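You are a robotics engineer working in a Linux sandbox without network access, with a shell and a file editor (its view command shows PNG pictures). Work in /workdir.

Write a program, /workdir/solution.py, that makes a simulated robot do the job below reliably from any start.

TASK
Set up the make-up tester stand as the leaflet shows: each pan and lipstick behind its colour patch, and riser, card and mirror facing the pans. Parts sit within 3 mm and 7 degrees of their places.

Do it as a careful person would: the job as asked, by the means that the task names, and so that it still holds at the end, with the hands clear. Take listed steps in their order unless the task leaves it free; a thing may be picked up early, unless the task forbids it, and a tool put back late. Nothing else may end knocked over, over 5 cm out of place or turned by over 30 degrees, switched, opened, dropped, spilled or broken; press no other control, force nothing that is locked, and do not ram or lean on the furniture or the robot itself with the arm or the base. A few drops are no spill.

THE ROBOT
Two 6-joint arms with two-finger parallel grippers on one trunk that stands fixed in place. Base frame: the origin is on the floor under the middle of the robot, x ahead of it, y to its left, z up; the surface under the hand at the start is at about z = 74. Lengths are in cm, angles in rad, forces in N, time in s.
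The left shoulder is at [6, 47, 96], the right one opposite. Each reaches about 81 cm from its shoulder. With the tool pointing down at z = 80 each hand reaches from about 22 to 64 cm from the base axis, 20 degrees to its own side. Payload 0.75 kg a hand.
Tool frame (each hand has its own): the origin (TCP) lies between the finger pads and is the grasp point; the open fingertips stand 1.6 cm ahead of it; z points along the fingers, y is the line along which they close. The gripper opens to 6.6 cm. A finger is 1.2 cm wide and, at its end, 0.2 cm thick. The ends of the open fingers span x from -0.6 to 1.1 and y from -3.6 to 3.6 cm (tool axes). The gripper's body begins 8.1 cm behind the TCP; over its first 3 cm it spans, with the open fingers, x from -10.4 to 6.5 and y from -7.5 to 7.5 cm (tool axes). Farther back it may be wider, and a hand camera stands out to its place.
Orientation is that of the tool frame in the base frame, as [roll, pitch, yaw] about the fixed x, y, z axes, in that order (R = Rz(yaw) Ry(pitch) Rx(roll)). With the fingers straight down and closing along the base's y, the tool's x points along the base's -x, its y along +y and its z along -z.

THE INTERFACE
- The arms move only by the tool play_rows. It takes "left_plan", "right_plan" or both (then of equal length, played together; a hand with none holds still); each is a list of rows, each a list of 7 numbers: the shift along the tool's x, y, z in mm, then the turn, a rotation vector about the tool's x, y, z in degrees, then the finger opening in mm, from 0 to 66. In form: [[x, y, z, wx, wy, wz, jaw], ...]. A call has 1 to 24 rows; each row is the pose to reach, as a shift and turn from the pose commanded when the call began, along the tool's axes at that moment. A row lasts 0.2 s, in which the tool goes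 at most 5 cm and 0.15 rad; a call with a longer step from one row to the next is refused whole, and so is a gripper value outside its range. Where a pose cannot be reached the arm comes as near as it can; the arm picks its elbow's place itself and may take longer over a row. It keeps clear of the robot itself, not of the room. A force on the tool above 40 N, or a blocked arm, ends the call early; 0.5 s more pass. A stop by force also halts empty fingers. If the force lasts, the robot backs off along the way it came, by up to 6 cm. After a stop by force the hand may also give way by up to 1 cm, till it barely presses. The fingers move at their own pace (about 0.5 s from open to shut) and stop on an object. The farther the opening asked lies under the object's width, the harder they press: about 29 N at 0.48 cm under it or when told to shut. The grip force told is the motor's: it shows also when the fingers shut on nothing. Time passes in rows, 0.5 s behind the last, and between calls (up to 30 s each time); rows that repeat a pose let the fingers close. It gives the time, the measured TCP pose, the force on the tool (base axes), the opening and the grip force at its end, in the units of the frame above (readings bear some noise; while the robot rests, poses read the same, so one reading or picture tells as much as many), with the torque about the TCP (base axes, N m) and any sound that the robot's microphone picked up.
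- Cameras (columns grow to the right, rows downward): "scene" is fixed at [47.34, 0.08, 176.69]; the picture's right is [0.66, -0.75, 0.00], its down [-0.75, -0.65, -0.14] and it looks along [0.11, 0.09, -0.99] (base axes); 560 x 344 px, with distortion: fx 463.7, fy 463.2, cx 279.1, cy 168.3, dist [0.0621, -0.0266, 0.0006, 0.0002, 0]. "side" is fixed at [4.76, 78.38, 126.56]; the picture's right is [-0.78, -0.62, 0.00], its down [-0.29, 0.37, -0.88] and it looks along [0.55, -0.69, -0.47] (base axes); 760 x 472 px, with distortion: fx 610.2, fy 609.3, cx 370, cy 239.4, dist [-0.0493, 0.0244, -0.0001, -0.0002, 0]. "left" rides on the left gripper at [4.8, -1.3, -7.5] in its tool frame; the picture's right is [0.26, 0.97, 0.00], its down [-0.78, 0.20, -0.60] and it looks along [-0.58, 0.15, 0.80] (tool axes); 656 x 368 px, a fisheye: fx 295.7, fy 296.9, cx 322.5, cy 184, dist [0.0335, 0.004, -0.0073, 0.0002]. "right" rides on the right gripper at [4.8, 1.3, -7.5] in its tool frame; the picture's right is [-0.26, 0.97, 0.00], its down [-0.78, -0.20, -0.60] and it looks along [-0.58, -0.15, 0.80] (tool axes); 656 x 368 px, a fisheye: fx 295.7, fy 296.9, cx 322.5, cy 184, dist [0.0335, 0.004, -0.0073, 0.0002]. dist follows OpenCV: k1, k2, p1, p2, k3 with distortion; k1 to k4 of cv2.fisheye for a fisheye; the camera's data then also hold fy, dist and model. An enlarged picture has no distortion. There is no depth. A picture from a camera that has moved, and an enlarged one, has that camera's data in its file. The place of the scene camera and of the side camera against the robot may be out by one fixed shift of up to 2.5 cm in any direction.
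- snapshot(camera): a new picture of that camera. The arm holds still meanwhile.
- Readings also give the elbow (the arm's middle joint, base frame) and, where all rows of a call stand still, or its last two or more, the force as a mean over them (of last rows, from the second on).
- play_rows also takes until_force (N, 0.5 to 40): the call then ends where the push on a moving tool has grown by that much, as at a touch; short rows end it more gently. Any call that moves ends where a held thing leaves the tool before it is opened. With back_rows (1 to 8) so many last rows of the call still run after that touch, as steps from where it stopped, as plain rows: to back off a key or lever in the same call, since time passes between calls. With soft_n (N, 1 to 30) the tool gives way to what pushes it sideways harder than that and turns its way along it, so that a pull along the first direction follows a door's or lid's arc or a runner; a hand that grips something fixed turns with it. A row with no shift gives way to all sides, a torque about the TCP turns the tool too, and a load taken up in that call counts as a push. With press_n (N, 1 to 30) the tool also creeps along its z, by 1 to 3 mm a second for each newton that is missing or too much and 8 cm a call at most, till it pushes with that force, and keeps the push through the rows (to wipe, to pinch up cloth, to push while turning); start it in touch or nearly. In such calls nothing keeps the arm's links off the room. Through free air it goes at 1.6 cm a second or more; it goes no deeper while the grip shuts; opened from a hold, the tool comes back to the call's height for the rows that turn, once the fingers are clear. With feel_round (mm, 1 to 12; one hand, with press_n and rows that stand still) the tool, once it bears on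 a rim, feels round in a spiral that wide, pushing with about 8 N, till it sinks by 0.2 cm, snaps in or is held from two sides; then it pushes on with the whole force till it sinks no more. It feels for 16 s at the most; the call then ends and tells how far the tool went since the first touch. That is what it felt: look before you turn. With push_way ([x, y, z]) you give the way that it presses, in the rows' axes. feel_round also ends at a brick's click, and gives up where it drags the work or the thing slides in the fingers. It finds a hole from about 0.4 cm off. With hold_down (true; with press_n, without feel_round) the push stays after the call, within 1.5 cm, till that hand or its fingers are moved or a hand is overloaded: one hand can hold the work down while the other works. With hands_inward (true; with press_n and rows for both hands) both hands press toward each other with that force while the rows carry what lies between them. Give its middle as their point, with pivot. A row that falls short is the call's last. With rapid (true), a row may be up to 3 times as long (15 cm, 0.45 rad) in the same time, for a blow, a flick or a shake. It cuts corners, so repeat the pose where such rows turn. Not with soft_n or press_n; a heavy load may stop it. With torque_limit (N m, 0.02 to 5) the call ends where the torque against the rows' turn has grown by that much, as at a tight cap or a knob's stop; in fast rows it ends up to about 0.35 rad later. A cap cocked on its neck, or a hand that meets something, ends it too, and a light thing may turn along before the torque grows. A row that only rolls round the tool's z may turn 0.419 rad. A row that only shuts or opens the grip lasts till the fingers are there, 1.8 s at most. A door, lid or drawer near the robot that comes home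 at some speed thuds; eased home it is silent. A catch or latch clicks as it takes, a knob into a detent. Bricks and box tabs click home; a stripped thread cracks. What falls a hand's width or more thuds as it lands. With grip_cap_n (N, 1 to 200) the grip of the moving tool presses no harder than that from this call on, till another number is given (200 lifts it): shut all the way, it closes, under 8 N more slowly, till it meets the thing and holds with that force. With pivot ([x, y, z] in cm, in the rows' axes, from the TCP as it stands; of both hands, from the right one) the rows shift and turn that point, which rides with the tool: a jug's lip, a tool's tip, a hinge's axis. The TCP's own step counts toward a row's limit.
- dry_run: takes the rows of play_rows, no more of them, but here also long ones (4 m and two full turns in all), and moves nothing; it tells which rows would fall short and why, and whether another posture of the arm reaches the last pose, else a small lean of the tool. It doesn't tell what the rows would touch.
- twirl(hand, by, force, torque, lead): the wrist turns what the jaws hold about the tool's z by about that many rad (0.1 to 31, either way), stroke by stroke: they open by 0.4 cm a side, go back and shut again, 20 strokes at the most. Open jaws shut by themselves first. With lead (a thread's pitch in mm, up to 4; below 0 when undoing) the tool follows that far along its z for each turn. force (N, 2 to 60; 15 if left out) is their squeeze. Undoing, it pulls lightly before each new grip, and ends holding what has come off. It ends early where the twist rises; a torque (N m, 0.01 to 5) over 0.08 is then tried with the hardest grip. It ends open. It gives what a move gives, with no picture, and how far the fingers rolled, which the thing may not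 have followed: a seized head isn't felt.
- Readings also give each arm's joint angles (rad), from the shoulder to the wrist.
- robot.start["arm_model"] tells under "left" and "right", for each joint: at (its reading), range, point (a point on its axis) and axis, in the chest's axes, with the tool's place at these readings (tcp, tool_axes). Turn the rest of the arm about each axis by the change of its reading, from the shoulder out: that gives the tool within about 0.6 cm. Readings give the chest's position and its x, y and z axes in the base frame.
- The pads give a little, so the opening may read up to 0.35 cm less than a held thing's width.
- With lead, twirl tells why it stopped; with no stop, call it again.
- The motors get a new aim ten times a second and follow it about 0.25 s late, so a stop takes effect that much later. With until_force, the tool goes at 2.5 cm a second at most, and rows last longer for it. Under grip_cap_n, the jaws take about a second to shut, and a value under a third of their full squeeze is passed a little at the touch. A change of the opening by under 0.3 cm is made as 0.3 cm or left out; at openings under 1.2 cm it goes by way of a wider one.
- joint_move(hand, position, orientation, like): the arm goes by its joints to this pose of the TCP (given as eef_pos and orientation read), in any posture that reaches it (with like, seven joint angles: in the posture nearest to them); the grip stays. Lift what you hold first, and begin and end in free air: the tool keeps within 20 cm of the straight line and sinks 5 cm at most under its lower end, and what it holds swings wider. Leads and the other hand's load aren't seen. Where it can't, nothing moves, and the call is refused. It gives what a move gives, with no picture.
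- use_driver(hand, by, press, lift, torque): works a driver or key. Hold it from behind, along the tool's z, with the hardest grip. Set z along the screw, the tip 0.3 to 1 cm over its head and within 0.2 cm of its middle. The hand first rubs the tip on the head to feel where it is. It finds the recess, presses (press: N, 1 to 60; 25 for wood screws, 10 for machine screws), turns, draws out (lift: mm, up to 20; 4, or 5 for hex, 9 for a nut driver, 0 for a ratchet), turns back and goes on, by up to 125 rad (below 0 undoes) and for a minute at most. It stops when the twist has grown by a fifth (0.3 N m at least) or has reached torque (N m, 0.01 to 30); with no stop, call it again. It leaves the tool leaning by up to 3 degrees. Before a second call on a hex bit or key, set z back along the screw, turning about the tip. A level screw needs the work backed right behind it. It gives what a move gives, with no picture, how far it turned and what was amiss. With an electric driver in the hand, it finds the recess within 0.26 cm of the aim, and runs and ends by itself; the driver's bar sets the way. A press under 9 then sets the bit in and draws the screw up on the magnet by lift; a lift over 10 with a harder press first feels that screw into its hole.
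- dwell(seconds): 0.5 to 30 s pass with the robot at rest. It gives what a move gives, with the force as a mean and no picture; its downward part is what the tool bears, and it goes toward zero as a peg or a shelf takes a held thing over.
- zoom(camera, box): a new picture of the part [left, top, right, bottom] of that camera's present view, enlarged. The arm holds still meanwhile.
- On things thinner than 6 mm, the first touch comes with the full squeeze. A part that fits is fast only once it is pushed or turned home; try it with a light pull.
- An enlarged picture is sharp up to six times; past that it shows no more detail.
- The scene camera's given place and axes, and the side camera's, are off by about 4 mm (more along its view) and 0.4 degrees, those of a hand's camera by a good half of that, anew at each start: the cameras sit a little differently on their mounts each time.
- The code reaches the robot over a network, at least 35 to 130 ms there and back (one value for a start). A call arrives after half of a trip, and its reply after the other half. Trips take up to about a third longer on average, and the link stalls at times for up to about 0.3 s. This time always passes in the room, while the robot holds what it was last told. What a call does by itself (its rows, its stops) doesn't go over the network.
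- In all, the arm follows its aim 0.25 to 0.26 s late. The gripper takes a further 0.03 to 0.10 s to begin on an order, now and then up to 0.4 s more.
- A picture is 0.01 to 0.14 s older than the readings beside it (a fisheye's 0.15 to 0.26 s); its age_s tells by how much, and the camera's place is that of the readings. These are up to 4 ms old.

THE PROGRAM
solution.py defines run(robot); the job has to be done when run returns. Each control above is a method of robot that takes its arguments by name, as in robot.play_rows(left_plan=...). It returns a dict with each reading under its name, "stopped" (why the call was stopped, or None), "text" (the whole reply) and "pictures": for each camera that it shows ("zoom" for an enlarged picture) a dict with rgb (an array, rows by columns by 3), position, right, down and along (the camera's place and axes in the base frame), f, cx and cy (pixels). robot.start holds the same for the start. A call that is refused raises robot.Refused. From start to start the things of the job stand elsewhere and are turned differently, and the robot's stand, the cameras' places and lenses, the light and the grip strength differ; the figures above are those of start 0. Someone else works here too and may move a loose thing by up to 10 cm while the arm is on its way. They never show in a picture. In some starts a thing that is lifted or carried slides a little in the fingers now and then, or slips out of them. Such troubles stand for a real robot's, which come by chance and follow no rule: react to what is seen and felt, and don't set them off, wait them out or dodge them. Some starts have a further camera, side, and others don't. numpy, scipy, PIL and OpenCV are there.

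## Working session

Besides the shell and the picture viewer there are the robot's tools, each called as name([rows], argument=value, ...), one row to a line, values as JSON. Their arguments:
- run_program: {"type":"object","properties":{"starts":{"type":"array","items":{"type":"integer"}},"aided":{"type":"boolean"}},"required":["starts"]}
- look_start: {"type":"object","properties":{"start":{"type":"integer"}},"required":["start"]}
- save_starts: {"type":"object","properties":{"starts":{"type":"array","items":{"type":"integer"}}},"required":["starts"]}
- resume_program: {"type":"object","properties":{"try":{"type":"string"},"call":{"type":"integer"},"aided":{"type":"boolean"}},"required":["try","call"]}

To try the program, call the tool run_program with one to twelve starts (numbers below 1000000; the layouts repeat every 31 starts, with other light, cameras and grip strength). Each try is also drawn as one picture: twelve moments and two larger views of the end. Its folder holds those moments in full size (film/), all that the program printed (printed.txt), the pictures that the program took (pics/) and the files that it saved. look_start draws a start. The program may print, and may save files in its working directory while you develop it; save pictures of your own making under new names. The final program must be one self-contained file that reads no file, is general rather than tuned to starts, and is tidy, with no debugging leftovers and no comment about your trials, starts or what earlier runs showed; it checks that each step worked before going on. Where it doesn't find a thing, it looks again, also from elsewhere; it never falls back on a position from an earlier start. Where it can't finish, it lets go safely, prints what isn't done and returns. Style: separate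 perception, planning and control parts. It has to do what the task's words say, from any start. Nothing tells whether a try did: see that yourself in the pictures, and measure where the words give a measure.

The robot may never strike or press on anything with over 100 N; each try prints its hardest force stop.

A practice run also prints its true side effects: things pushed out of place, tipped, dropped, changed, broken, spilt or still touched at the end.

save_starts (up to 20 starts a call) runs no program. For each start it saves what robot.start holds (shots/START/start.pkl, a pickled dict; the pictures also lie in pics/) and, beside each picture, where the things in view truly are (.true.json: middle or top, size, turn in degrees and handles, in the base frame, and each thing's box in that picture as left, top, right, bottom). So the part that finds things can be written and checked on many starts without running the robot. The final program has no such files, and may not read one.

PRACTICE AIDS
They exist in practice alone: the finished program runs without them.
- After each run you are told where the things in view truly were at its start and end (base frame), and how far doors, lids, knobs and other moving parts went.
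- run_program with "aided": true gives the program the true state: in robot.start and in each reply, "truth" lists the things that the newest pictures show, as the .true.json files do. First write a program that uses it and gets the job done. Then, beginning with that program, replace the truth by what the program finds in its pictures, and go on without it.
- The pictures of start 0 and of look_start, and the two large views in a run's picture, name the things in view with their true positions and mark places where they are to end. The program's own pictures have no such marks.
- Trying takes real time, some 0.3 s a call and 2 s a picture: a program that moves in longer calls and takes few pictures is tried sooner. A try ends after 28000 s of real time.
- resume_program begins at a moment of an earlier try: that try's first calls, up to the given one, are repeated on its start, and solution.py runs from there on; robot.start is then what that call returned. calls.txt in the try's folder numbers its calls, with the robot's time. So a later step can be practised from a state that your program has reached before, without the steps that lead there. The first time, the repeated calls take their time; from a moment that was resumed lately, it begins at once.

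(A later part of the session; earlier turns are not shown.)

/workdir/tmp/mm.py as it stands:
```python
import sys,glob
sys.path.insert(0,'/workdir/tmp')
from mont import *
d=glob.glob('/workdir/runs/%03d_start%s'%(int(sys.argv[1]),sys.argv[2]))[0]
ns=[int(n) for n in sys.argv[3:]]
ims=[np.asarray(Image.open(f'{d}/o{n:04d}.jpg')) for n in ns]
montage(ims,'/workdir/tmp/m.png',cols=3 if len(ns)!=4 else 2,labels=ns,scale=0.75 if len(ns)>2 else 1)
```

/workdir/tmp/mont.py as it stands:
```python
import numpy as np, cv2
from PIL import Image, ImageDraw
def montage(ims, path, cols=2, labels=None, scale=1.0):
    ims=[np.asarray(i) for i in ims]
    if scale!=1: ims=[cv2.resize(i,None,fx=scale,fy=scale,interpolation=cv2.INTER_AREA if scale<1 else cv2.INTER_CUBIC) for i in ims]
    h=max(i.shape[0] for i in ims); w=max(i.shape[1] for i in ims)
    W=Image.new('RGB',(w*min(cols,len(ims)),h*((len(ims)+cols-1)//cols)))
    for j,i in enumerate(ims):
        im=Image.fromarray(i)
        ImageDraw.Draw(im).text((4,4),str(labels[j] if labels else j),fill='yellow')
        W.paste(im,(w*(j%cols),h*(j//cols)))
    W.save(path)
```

run_program(starts=[0], aided=true)

```text
start 0: the program ran to its end; ended at 268 s after 169 calls; force stops 0; side effects: none; picture: runs/014_start0/film.png
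truly, at the start (base frame, cm): white tester base middle [54.0, 14.5, 76.1], turned -94.0 degrees; black lipstick riser middle [39.1, 9.6, 75.4], turned -94.0 degrees; blue eyeshadow pan middle [39.6, 33.1, 74.7], turned -70.0 degrees; grey eyeshadow pan middle [40.9, 28.2, 74.7], turned -74.0 degrees; brown eyeshadow pan middle [48.6, 30.8, 74.7], turned -81.0 degrees; pink eyeshadow pan middle [42.0, 39.2, 74.7], turned -69.0 degrees; orange eyeshadow pan middle [55.6, 31.0, 74.7], turned 11.0 degrees; green eyeshadow pan middle [55.1, 38.6, 74.7], turned 54.0 degrees; gold eyeshadow pan middle [61.3, 30.4, 74.7], turned 174.0 degrees; purple eyeshadow pan middle [65.0, 41.6, 74.7], turned -102.0 degrees; orange tester lipstick middle [38.9, -7.3, 77.7], turned -117.0 degrees; purple tester lipstick middle [39.6, -1.2, 77.7], turned -62.0 degrees; red tester lipstick middle [42.9, -7.1, 77.7], turned -68.0 degrees; pink tester lipstick middle [47.6, -10.5, 77.7], turned -108.0 degrees; big blusher brush middle [54.4, -10.2, 80.9], turned -72.0 degrees; slim eyeshadow brush middle [55.8, -14.5, 80.7], turned -72.0 degrees
truly, at the end (base frame, cm): white tester base middle [54.0, 14.5, 76.1], turned -94.0 degrees; black lipstick riser middle [57.8, 17.7, 77.0], turned -94.0 degrees; blue eyeshadow pan middle [39.6, 33.1, 74.7], turned -70.0 degrees; grey eyeshadow pan middle [40.9, 28.2, 74.7], turned -74.0 degrees; brown eyeshadow pan middle [48.6, 30.8, 74.7], turned -81.0 degrees; pink eyeshadow pan middle [42.0, 39.2, 74.7], turned -69.0 degrees; orange eyeshadow pan middle [55.6, 31.0, 74.7], turned 11.0 degrees; green eyeshadow pan middle [55.1, 38.6, 74.7], turned 54.0 degrees; gold eyeshadow pan middle [61.3, 30.4, 74.7], turned 174.0 degrees; purple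 eyeshadow pan middle [65.0, 41.6, 74.7], turned -102.0 degrees; orange tester lipstick middle [57.6, 15.7, 80.6], turned -94.0 degrees; purple tester lipstick middle [57.3, 11.7, 80.6], turned -4.0 degrees; red tester lipstick middle [58.2, 23.6, 80.6], turned -4.0 degrees; pink tester lipstick middle [47.6, -10.5, 77.7], turned -108.0 degrees; big blusher brush middle [48.7, 8.0, 82.1], turned -22.0 degrees; slim eyeshadow brush middle [56.3, 8.0, 78.7], turned -56.0 degrees
1.0/440 greenP:0.5/39 greyP:0.6/84 big brush:0.5/142 1.8s
   miss [0.14 0.   3.31] [-0.3  0.1  0.2] width 1.05
   miss [-0.09 -0.16  2.9 ] [-0.3  0.2 -0.2] width 1.05
  look 124 r d=0.02cm 0.0deg base:0.9/434 greyP:0.7/84 big brush:0.4/143 2.0s
   miss [-0.1  -0.14  2.91] [-0.3  0.2 -0.2] width 1.05
   miss [-0.03 -0.07  3.02] [-0.2  0.1  0. ] width 1.05
  look 128 r d=0.01cm 0.0deg base:0.9/432 pinkP:0.7/82 greyP:0.6/84 big brush:0.4/139 1.7s
   miss [-0.02 -0.06  3.01] [-0.1  0.  -0. ] width 1.05
   miss [-0.05 -0.03  2.9 ] [-0.  -0.  -0.1] width 1.05
  look 132 r d=0.01cm 0.1deg base:0.9/433 greyP:0.6/84 big brush:0.4/139 1.8s
   miss [-0.05 -0.04  2.89] [-0.1  0.  -0.1] width 1.05
   miss [ 0.12 -0.11  0.36] [-0.2 -0.5  0.1] width 1.05
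  look 134 r d=0.05cm 0.1deg base:0.9/439 greyP:0.6/77 big brush:0.4/103 1.6s
   miss [ 0.08 -0.13  0.39] [-0.1 -0.4  0. ] width 1.05
  look 137 r d=0.06cm 0.1deg base:1.0/517 leaflet:0.3/88 orangeL:0.4/32 greyP:0.5/99 1.7s
   miss [-0.02 -0.01  0.09] [-0.3 -0.8 -0. ] width 1.95
slim brush cost 0.33
   right tilt 42
  look 139 r d=0.34cm 0.2deg base:0.6/47 leaflet:0.6/37 1.1s
  look 142 r d=0.09cm 0.2deg mirror:0.5/74 1.3s
width 0.66
  look 148 r d=0.34cm 0.4deg base:1.0/447 leaflet:0.6/63 orangeL:0.4/52 greyP:0.7/63 slim brush:0.7/99 1.8s
   miss [0.36 0.45 4.39] [ 0.2 -0.9  0.3] width 0.66
   miss [0.11 0.04 3.2 ] [-0.2 -0.1  0.1] width 0.66
  look 152 r d=0.16cm 0.3deg base:1.0/432 leaflet:0.7/48 orangeL:0.7/21 slim brush:0.7/100 1.8s
   miss [ 0.36 -0.09  3.03] [-0.3 -1.5 -0.1] width 0.66
   miss [-0.02 -0.03  2.83] [-0.2  0.2 -0.1] width 0.66
  look 155 r d=0.08cm 0.2deg base:0.9/437 leaflet:0.7/46 greyP:0.6/54 slim brush:0.7/101 2.0s
   miss [0.12 0.04 2.8 ] [-0.  -1.1  0.1] width 0.66
   miss [-0.01  0.05  2.95] [-0. -0.  0.] width 0.66
  look 159 r d=0.02cm 0.1deg base:1.0/438 leaflet:0.6/45 greyP:0.6/55 slim brush:0.7/101 1.7s
   miss [0.06 0.02 2.9 ] [-0.  -0.2  0. ] width 0.66
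   miss [ 0.08 -0.04  3.04] [-0.1 -0.2  0.2] width 0.66
  look 163 r d=0.04cm 0.0deg base:0.9/437 leaflet:0.7/46 greyP:0.6/56 slim brush:0.7/100 1.9s
   miss [ 0.17 -0.02  3.02] [-0.2 -0.5  0.2] width 0.66
   miss [0.96 0.01 2.27] [-0.  -2.4  0.1] width 0.66
  look 165 r d=0.02cm 0.0deg base:0.9/434 leaflet:0.7/46 greyP:0.7/43 slim brush:0.7/92 1.6s
   miss [ 0.54 -0.06  2.24] [-0.4  0.4  0. ] width 0.66
  look 168 r d=0.03cm 0.0deg base:0.9/458 leaflet:0.5/57 greyP:0.6/84 slim brush:0.1/157 1.4s
   miss [0. 0. 0.] [0. 0. 0.] width 1.47
```

```bash
cd /workdir; grep -v "^   miss" runs/014_start0/printed.txt | cut -c1-150 | head -60; grep -B1 -A1 "cost" runs/014_start0/printed.txt | grep miss; python3 tmp/mm.py 14 0 134 137 142 163 165 168
```

```text
  look 4 l d=0.63cm 3.4deg base:1.0/460 leaflet:0.6/80 blueP:0.7/84 brownP:0.6/112 greyP:0.5/77 1.6s
  look 6 l d=0.37cm 0.4deg base:0.9/633 leaflet:0.4/80 big brush:0.7/139 slim brush:0.1/56 2.0s
riser cost 0.95
   left tilt 10
  look 8 l d=0.22cm 0.2deg base:0.9/205 holder:0.2/36 1.5s
  look 11 l d=0.05cm 0.0deg base:0.5/78 1.2s
width 3.36
  look 17 l d=0.38cm 0.4deg base:0.9/188 leaflet:0.7/38 mirror:0.3/21 riser:0.8/123 1.4s
  look 21 l d=0.06cm 0.0deg base:0.9/164 leaflet:0.6/31 big brush:0.7/53 slim brush:0.6/44 riser:0.9/123 1.3s
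  look 25 l d=0.03cm 0.0deg base:0.9/167 leaflet:0.6/33 big brush:0.6/51 riser:1.0/123 1.6s
  look 27 l d=0.02cm 0.1deg base:0.9/160 leaflet:0.7/32 big brush:0.7/53 slim brush:0.5/44 riser:1.0/123 1.4s
  look 29 l d=0.04cm 0.1deg base:0.9/154 leaflet:0.7/29 big brush:0.2/44 slim brush:0.5/35 riser:0.8/123 1.5s
  look 32 l d=0.11cm 0.1deg base:0.9/363 leaflet:0.7/56 mirror:0.4/59 1.4s
purple lipstick cost 0.22
   left tilt 25
  look 34 l d=0.43cm 0.4deg base:0.9/233 1.6s
  look 36 l d=0.05cm 0.1deg base:0.9/223 purpleL:0.7/146 1.3s
  look 38 l d=0.08cm 0.1deg base:0.7/74 holder:0.6/36 purpleL:0.6/145 mirror:0.7/162 big brush:0.6/119 1.3s
width 1.8
  look 43 l d=0.23cm 0.2deg base:0.9/221 purpleL:0.5/145 1.4s
  look 47 l d=0.03cm 0.1deg base:0.9/215 purpleL:0.5/145 1.2s
  look 49 l d=0.05cm 0.1deg base:0.9/169 purpleL:0.4/122 1.2s
  look 52 l d=0.07cm 0.1deg base:0.9/312 orangeP:0.7/37 1.3s
orange lipstick cost 0.54
   left tilt 30
  look 54 l d=0.35cm 0.0deg base:0.7/125 leaflet:0.0/38 big brush:0.7/149 1.6s
  look 56 l d=0.10cm 0.1deg base:0.6/43 orangeL:0.6/143 roseL:0.7/80 mirror:0.7/175 big brush:0.6/139 1.4s
width 1.8
  look 61 l d=0.45cm 0.2deg base:0.9/170 purpleL:0.5/109 orangeL:0.7/144 1.6s
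  look 65 l d=0.07cm 0.1deg base:0.9/157 purpleL:0.5/71 orangeL:0.7/144 1.2s
  look 68 l d=0.03cm 0.1deg base:0.9/154 purpleL:0.5/73 orangeL:0.7/144 1.2s
  look 72 l d=0.02cm 0.0deg base:0.9/163 purpleL:0.6/68 purpleP:0.7/25 orangeL:0.7/144 1.3s
  look 76 l d=0.01cm 0.0deg base:0.9/161 purpleL:0.5/66 orangeL:0.7/144 1.1s
  look 78 l d=0.04cm 0.0deg base:0.9/99 purpleL:0.6/21 orangeL:0.6/119 1.3s
  look 81 l d=0.09cm 0.3deg base:0.9/281 purpleL:0.7/85 orangeL:0.3/120 1.2s
rose lipstick cost 100.0
red lipstick cost 0.58
   left tilt 30
  look 83 l d=0.25cm 0.2deg mirror:0.7/176 big brush:0.6/129 1.3s
  look 86 l d=0.03cm 0.1deg slim brush:0.6/81 1.0s
width 1.8
  look 92 l d=0.31cm 0.2deg base:0.9/71 orangeL:0.3/114 orangeP:0.7/112 redL:0.7/144 1.4s
  look 95 l d=0.03cm 0.1deg base:1.0/71 orangeL:0.3/91 redL:0.6/144 1.4s
  look 97 l d=0.06cm 0.0deg base:0.9/40 orangeL:0.4/27 orangeP:0.7/97 redL:0.5/119 1.4s
  look 100 l d=0.07cm 0.2deg base:1.0/140 orangeL:0.3/112 redL:0.4/120 greenP:0.5/33 1.5s
mirror cost 100.0
big brush cost 0.36
   right tilt 42
  look 105 r d=0.20cm 2.2deg base:0.9/171 leaflet:0.4/84 mirror:0.7/54 1.8s
  look 107 r d=0.05cm 0.1deg base:0.8/139 leaflet:0.5/71 mirror:0.5/78 big brush:0.7/166 1.5s
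  look 110 r d=0.07cm 0.2deg base:0.5/54 roseL:0.6/129 mirror:0.5/36 big brush:0.5/170 slim brush:0.5/55 1.3s
width 1.05
  look 116 r d=0.26cm 0.5deg base:1.0/440 pinkP:0.7/107 greyP:0.6/84 big brush:0.5/142 1.6s
  look 120 r d=0.01cm 0.1deg base:1.0/440 greenP:0.5/39 greyP:0.6/84 big brush:0.5/142 1.8s
  look 124 r d=0.02cm 0.0deg base:0.9/434 greyP:0.7/84 big brush:0.4/143 2.0s
  look 128 r d=0.01cm 0.0deg base:0.9/432 pinkP:0.7/82 greyP:0.6/84 big brush:0.4/139 1.7s
  look 132 r d=0.01cm 0.1deg base:0.9/433 greyP:0.6/84 big brush:0.4/139 1.8s
  look 134 r d=0.05cm 0.1deg base:0.9/439 greyP:0.6/77 big brush:0.4/103 1.6s
  look 137 r d=0.06cm 0.1deg base:1.0/517 leaflet:0.3/88 orangeL:0.4/32 greyP:0.5/99 1.7s
slim brush cost 0.33
   miss [-0.04 -0.04 -0.05] [-0.4 -0.1  0.1] width 4.05
   miss [0.13 0.03 0.18] [ 0.2  2.2 -0.5] width 2.58
   miss [0. 0. 0.] [-0. -0. -0.] width 2.58
   miss [-0. -0.  0.] [0. 0. 0.] width 2.58
   miss [-0.02 -0.01  0.09] [-0.3 -0.8 -0. ] width 1.95
```

View /workdir/tmp/m.png

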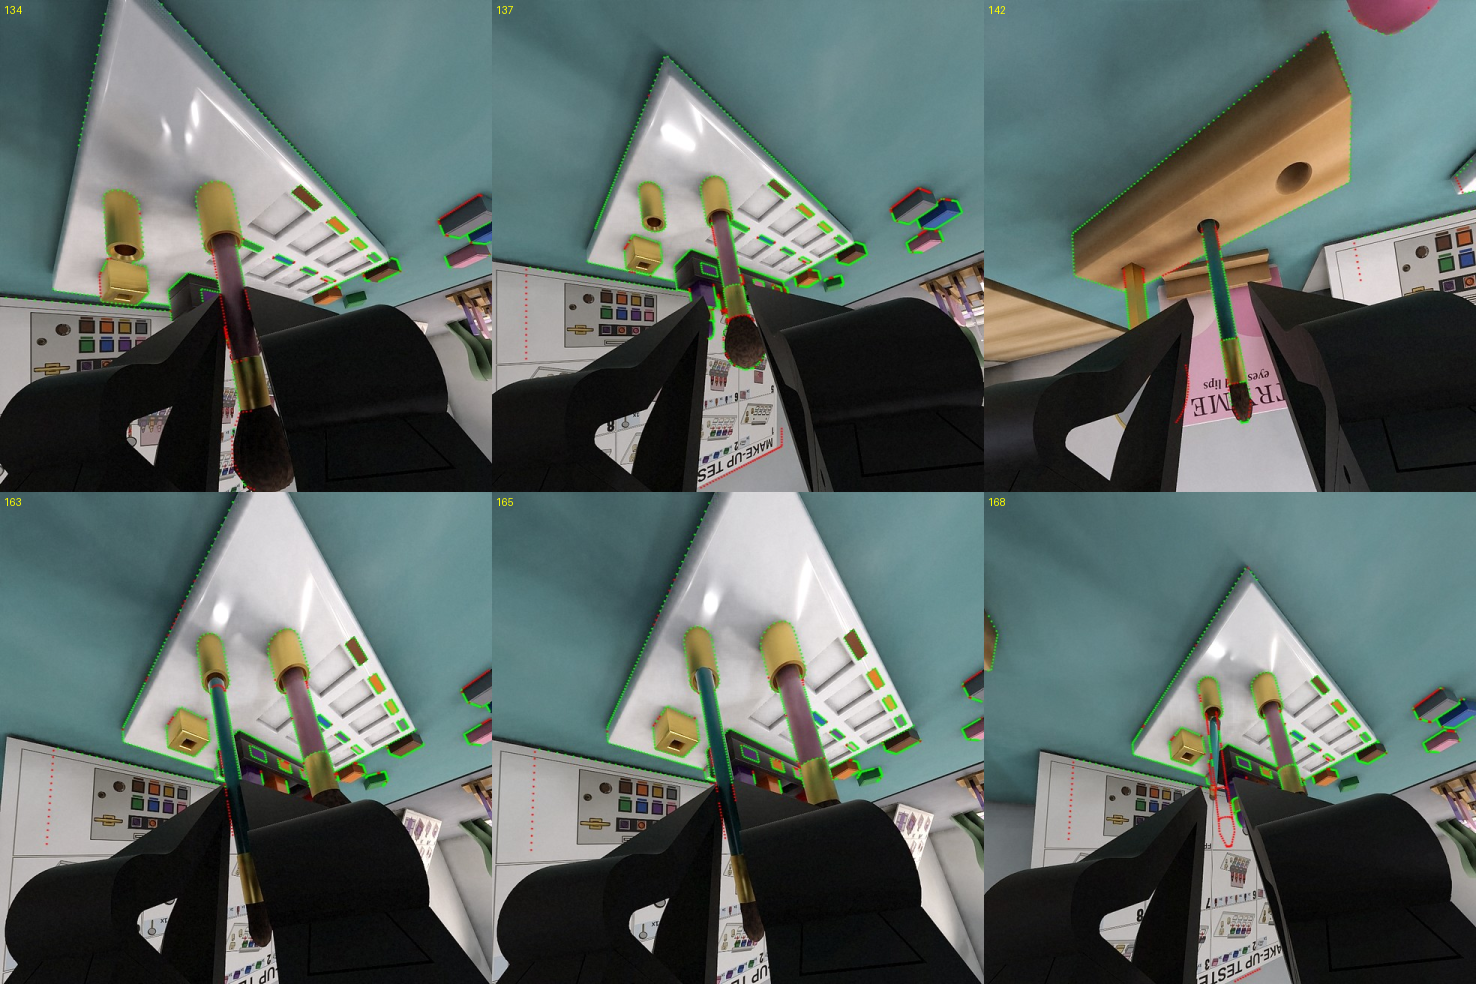

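```bash
cd /workdir; python3 tmp/mm.py 14 0 29 38 47 81 86 97
```

```text
(no output)
```

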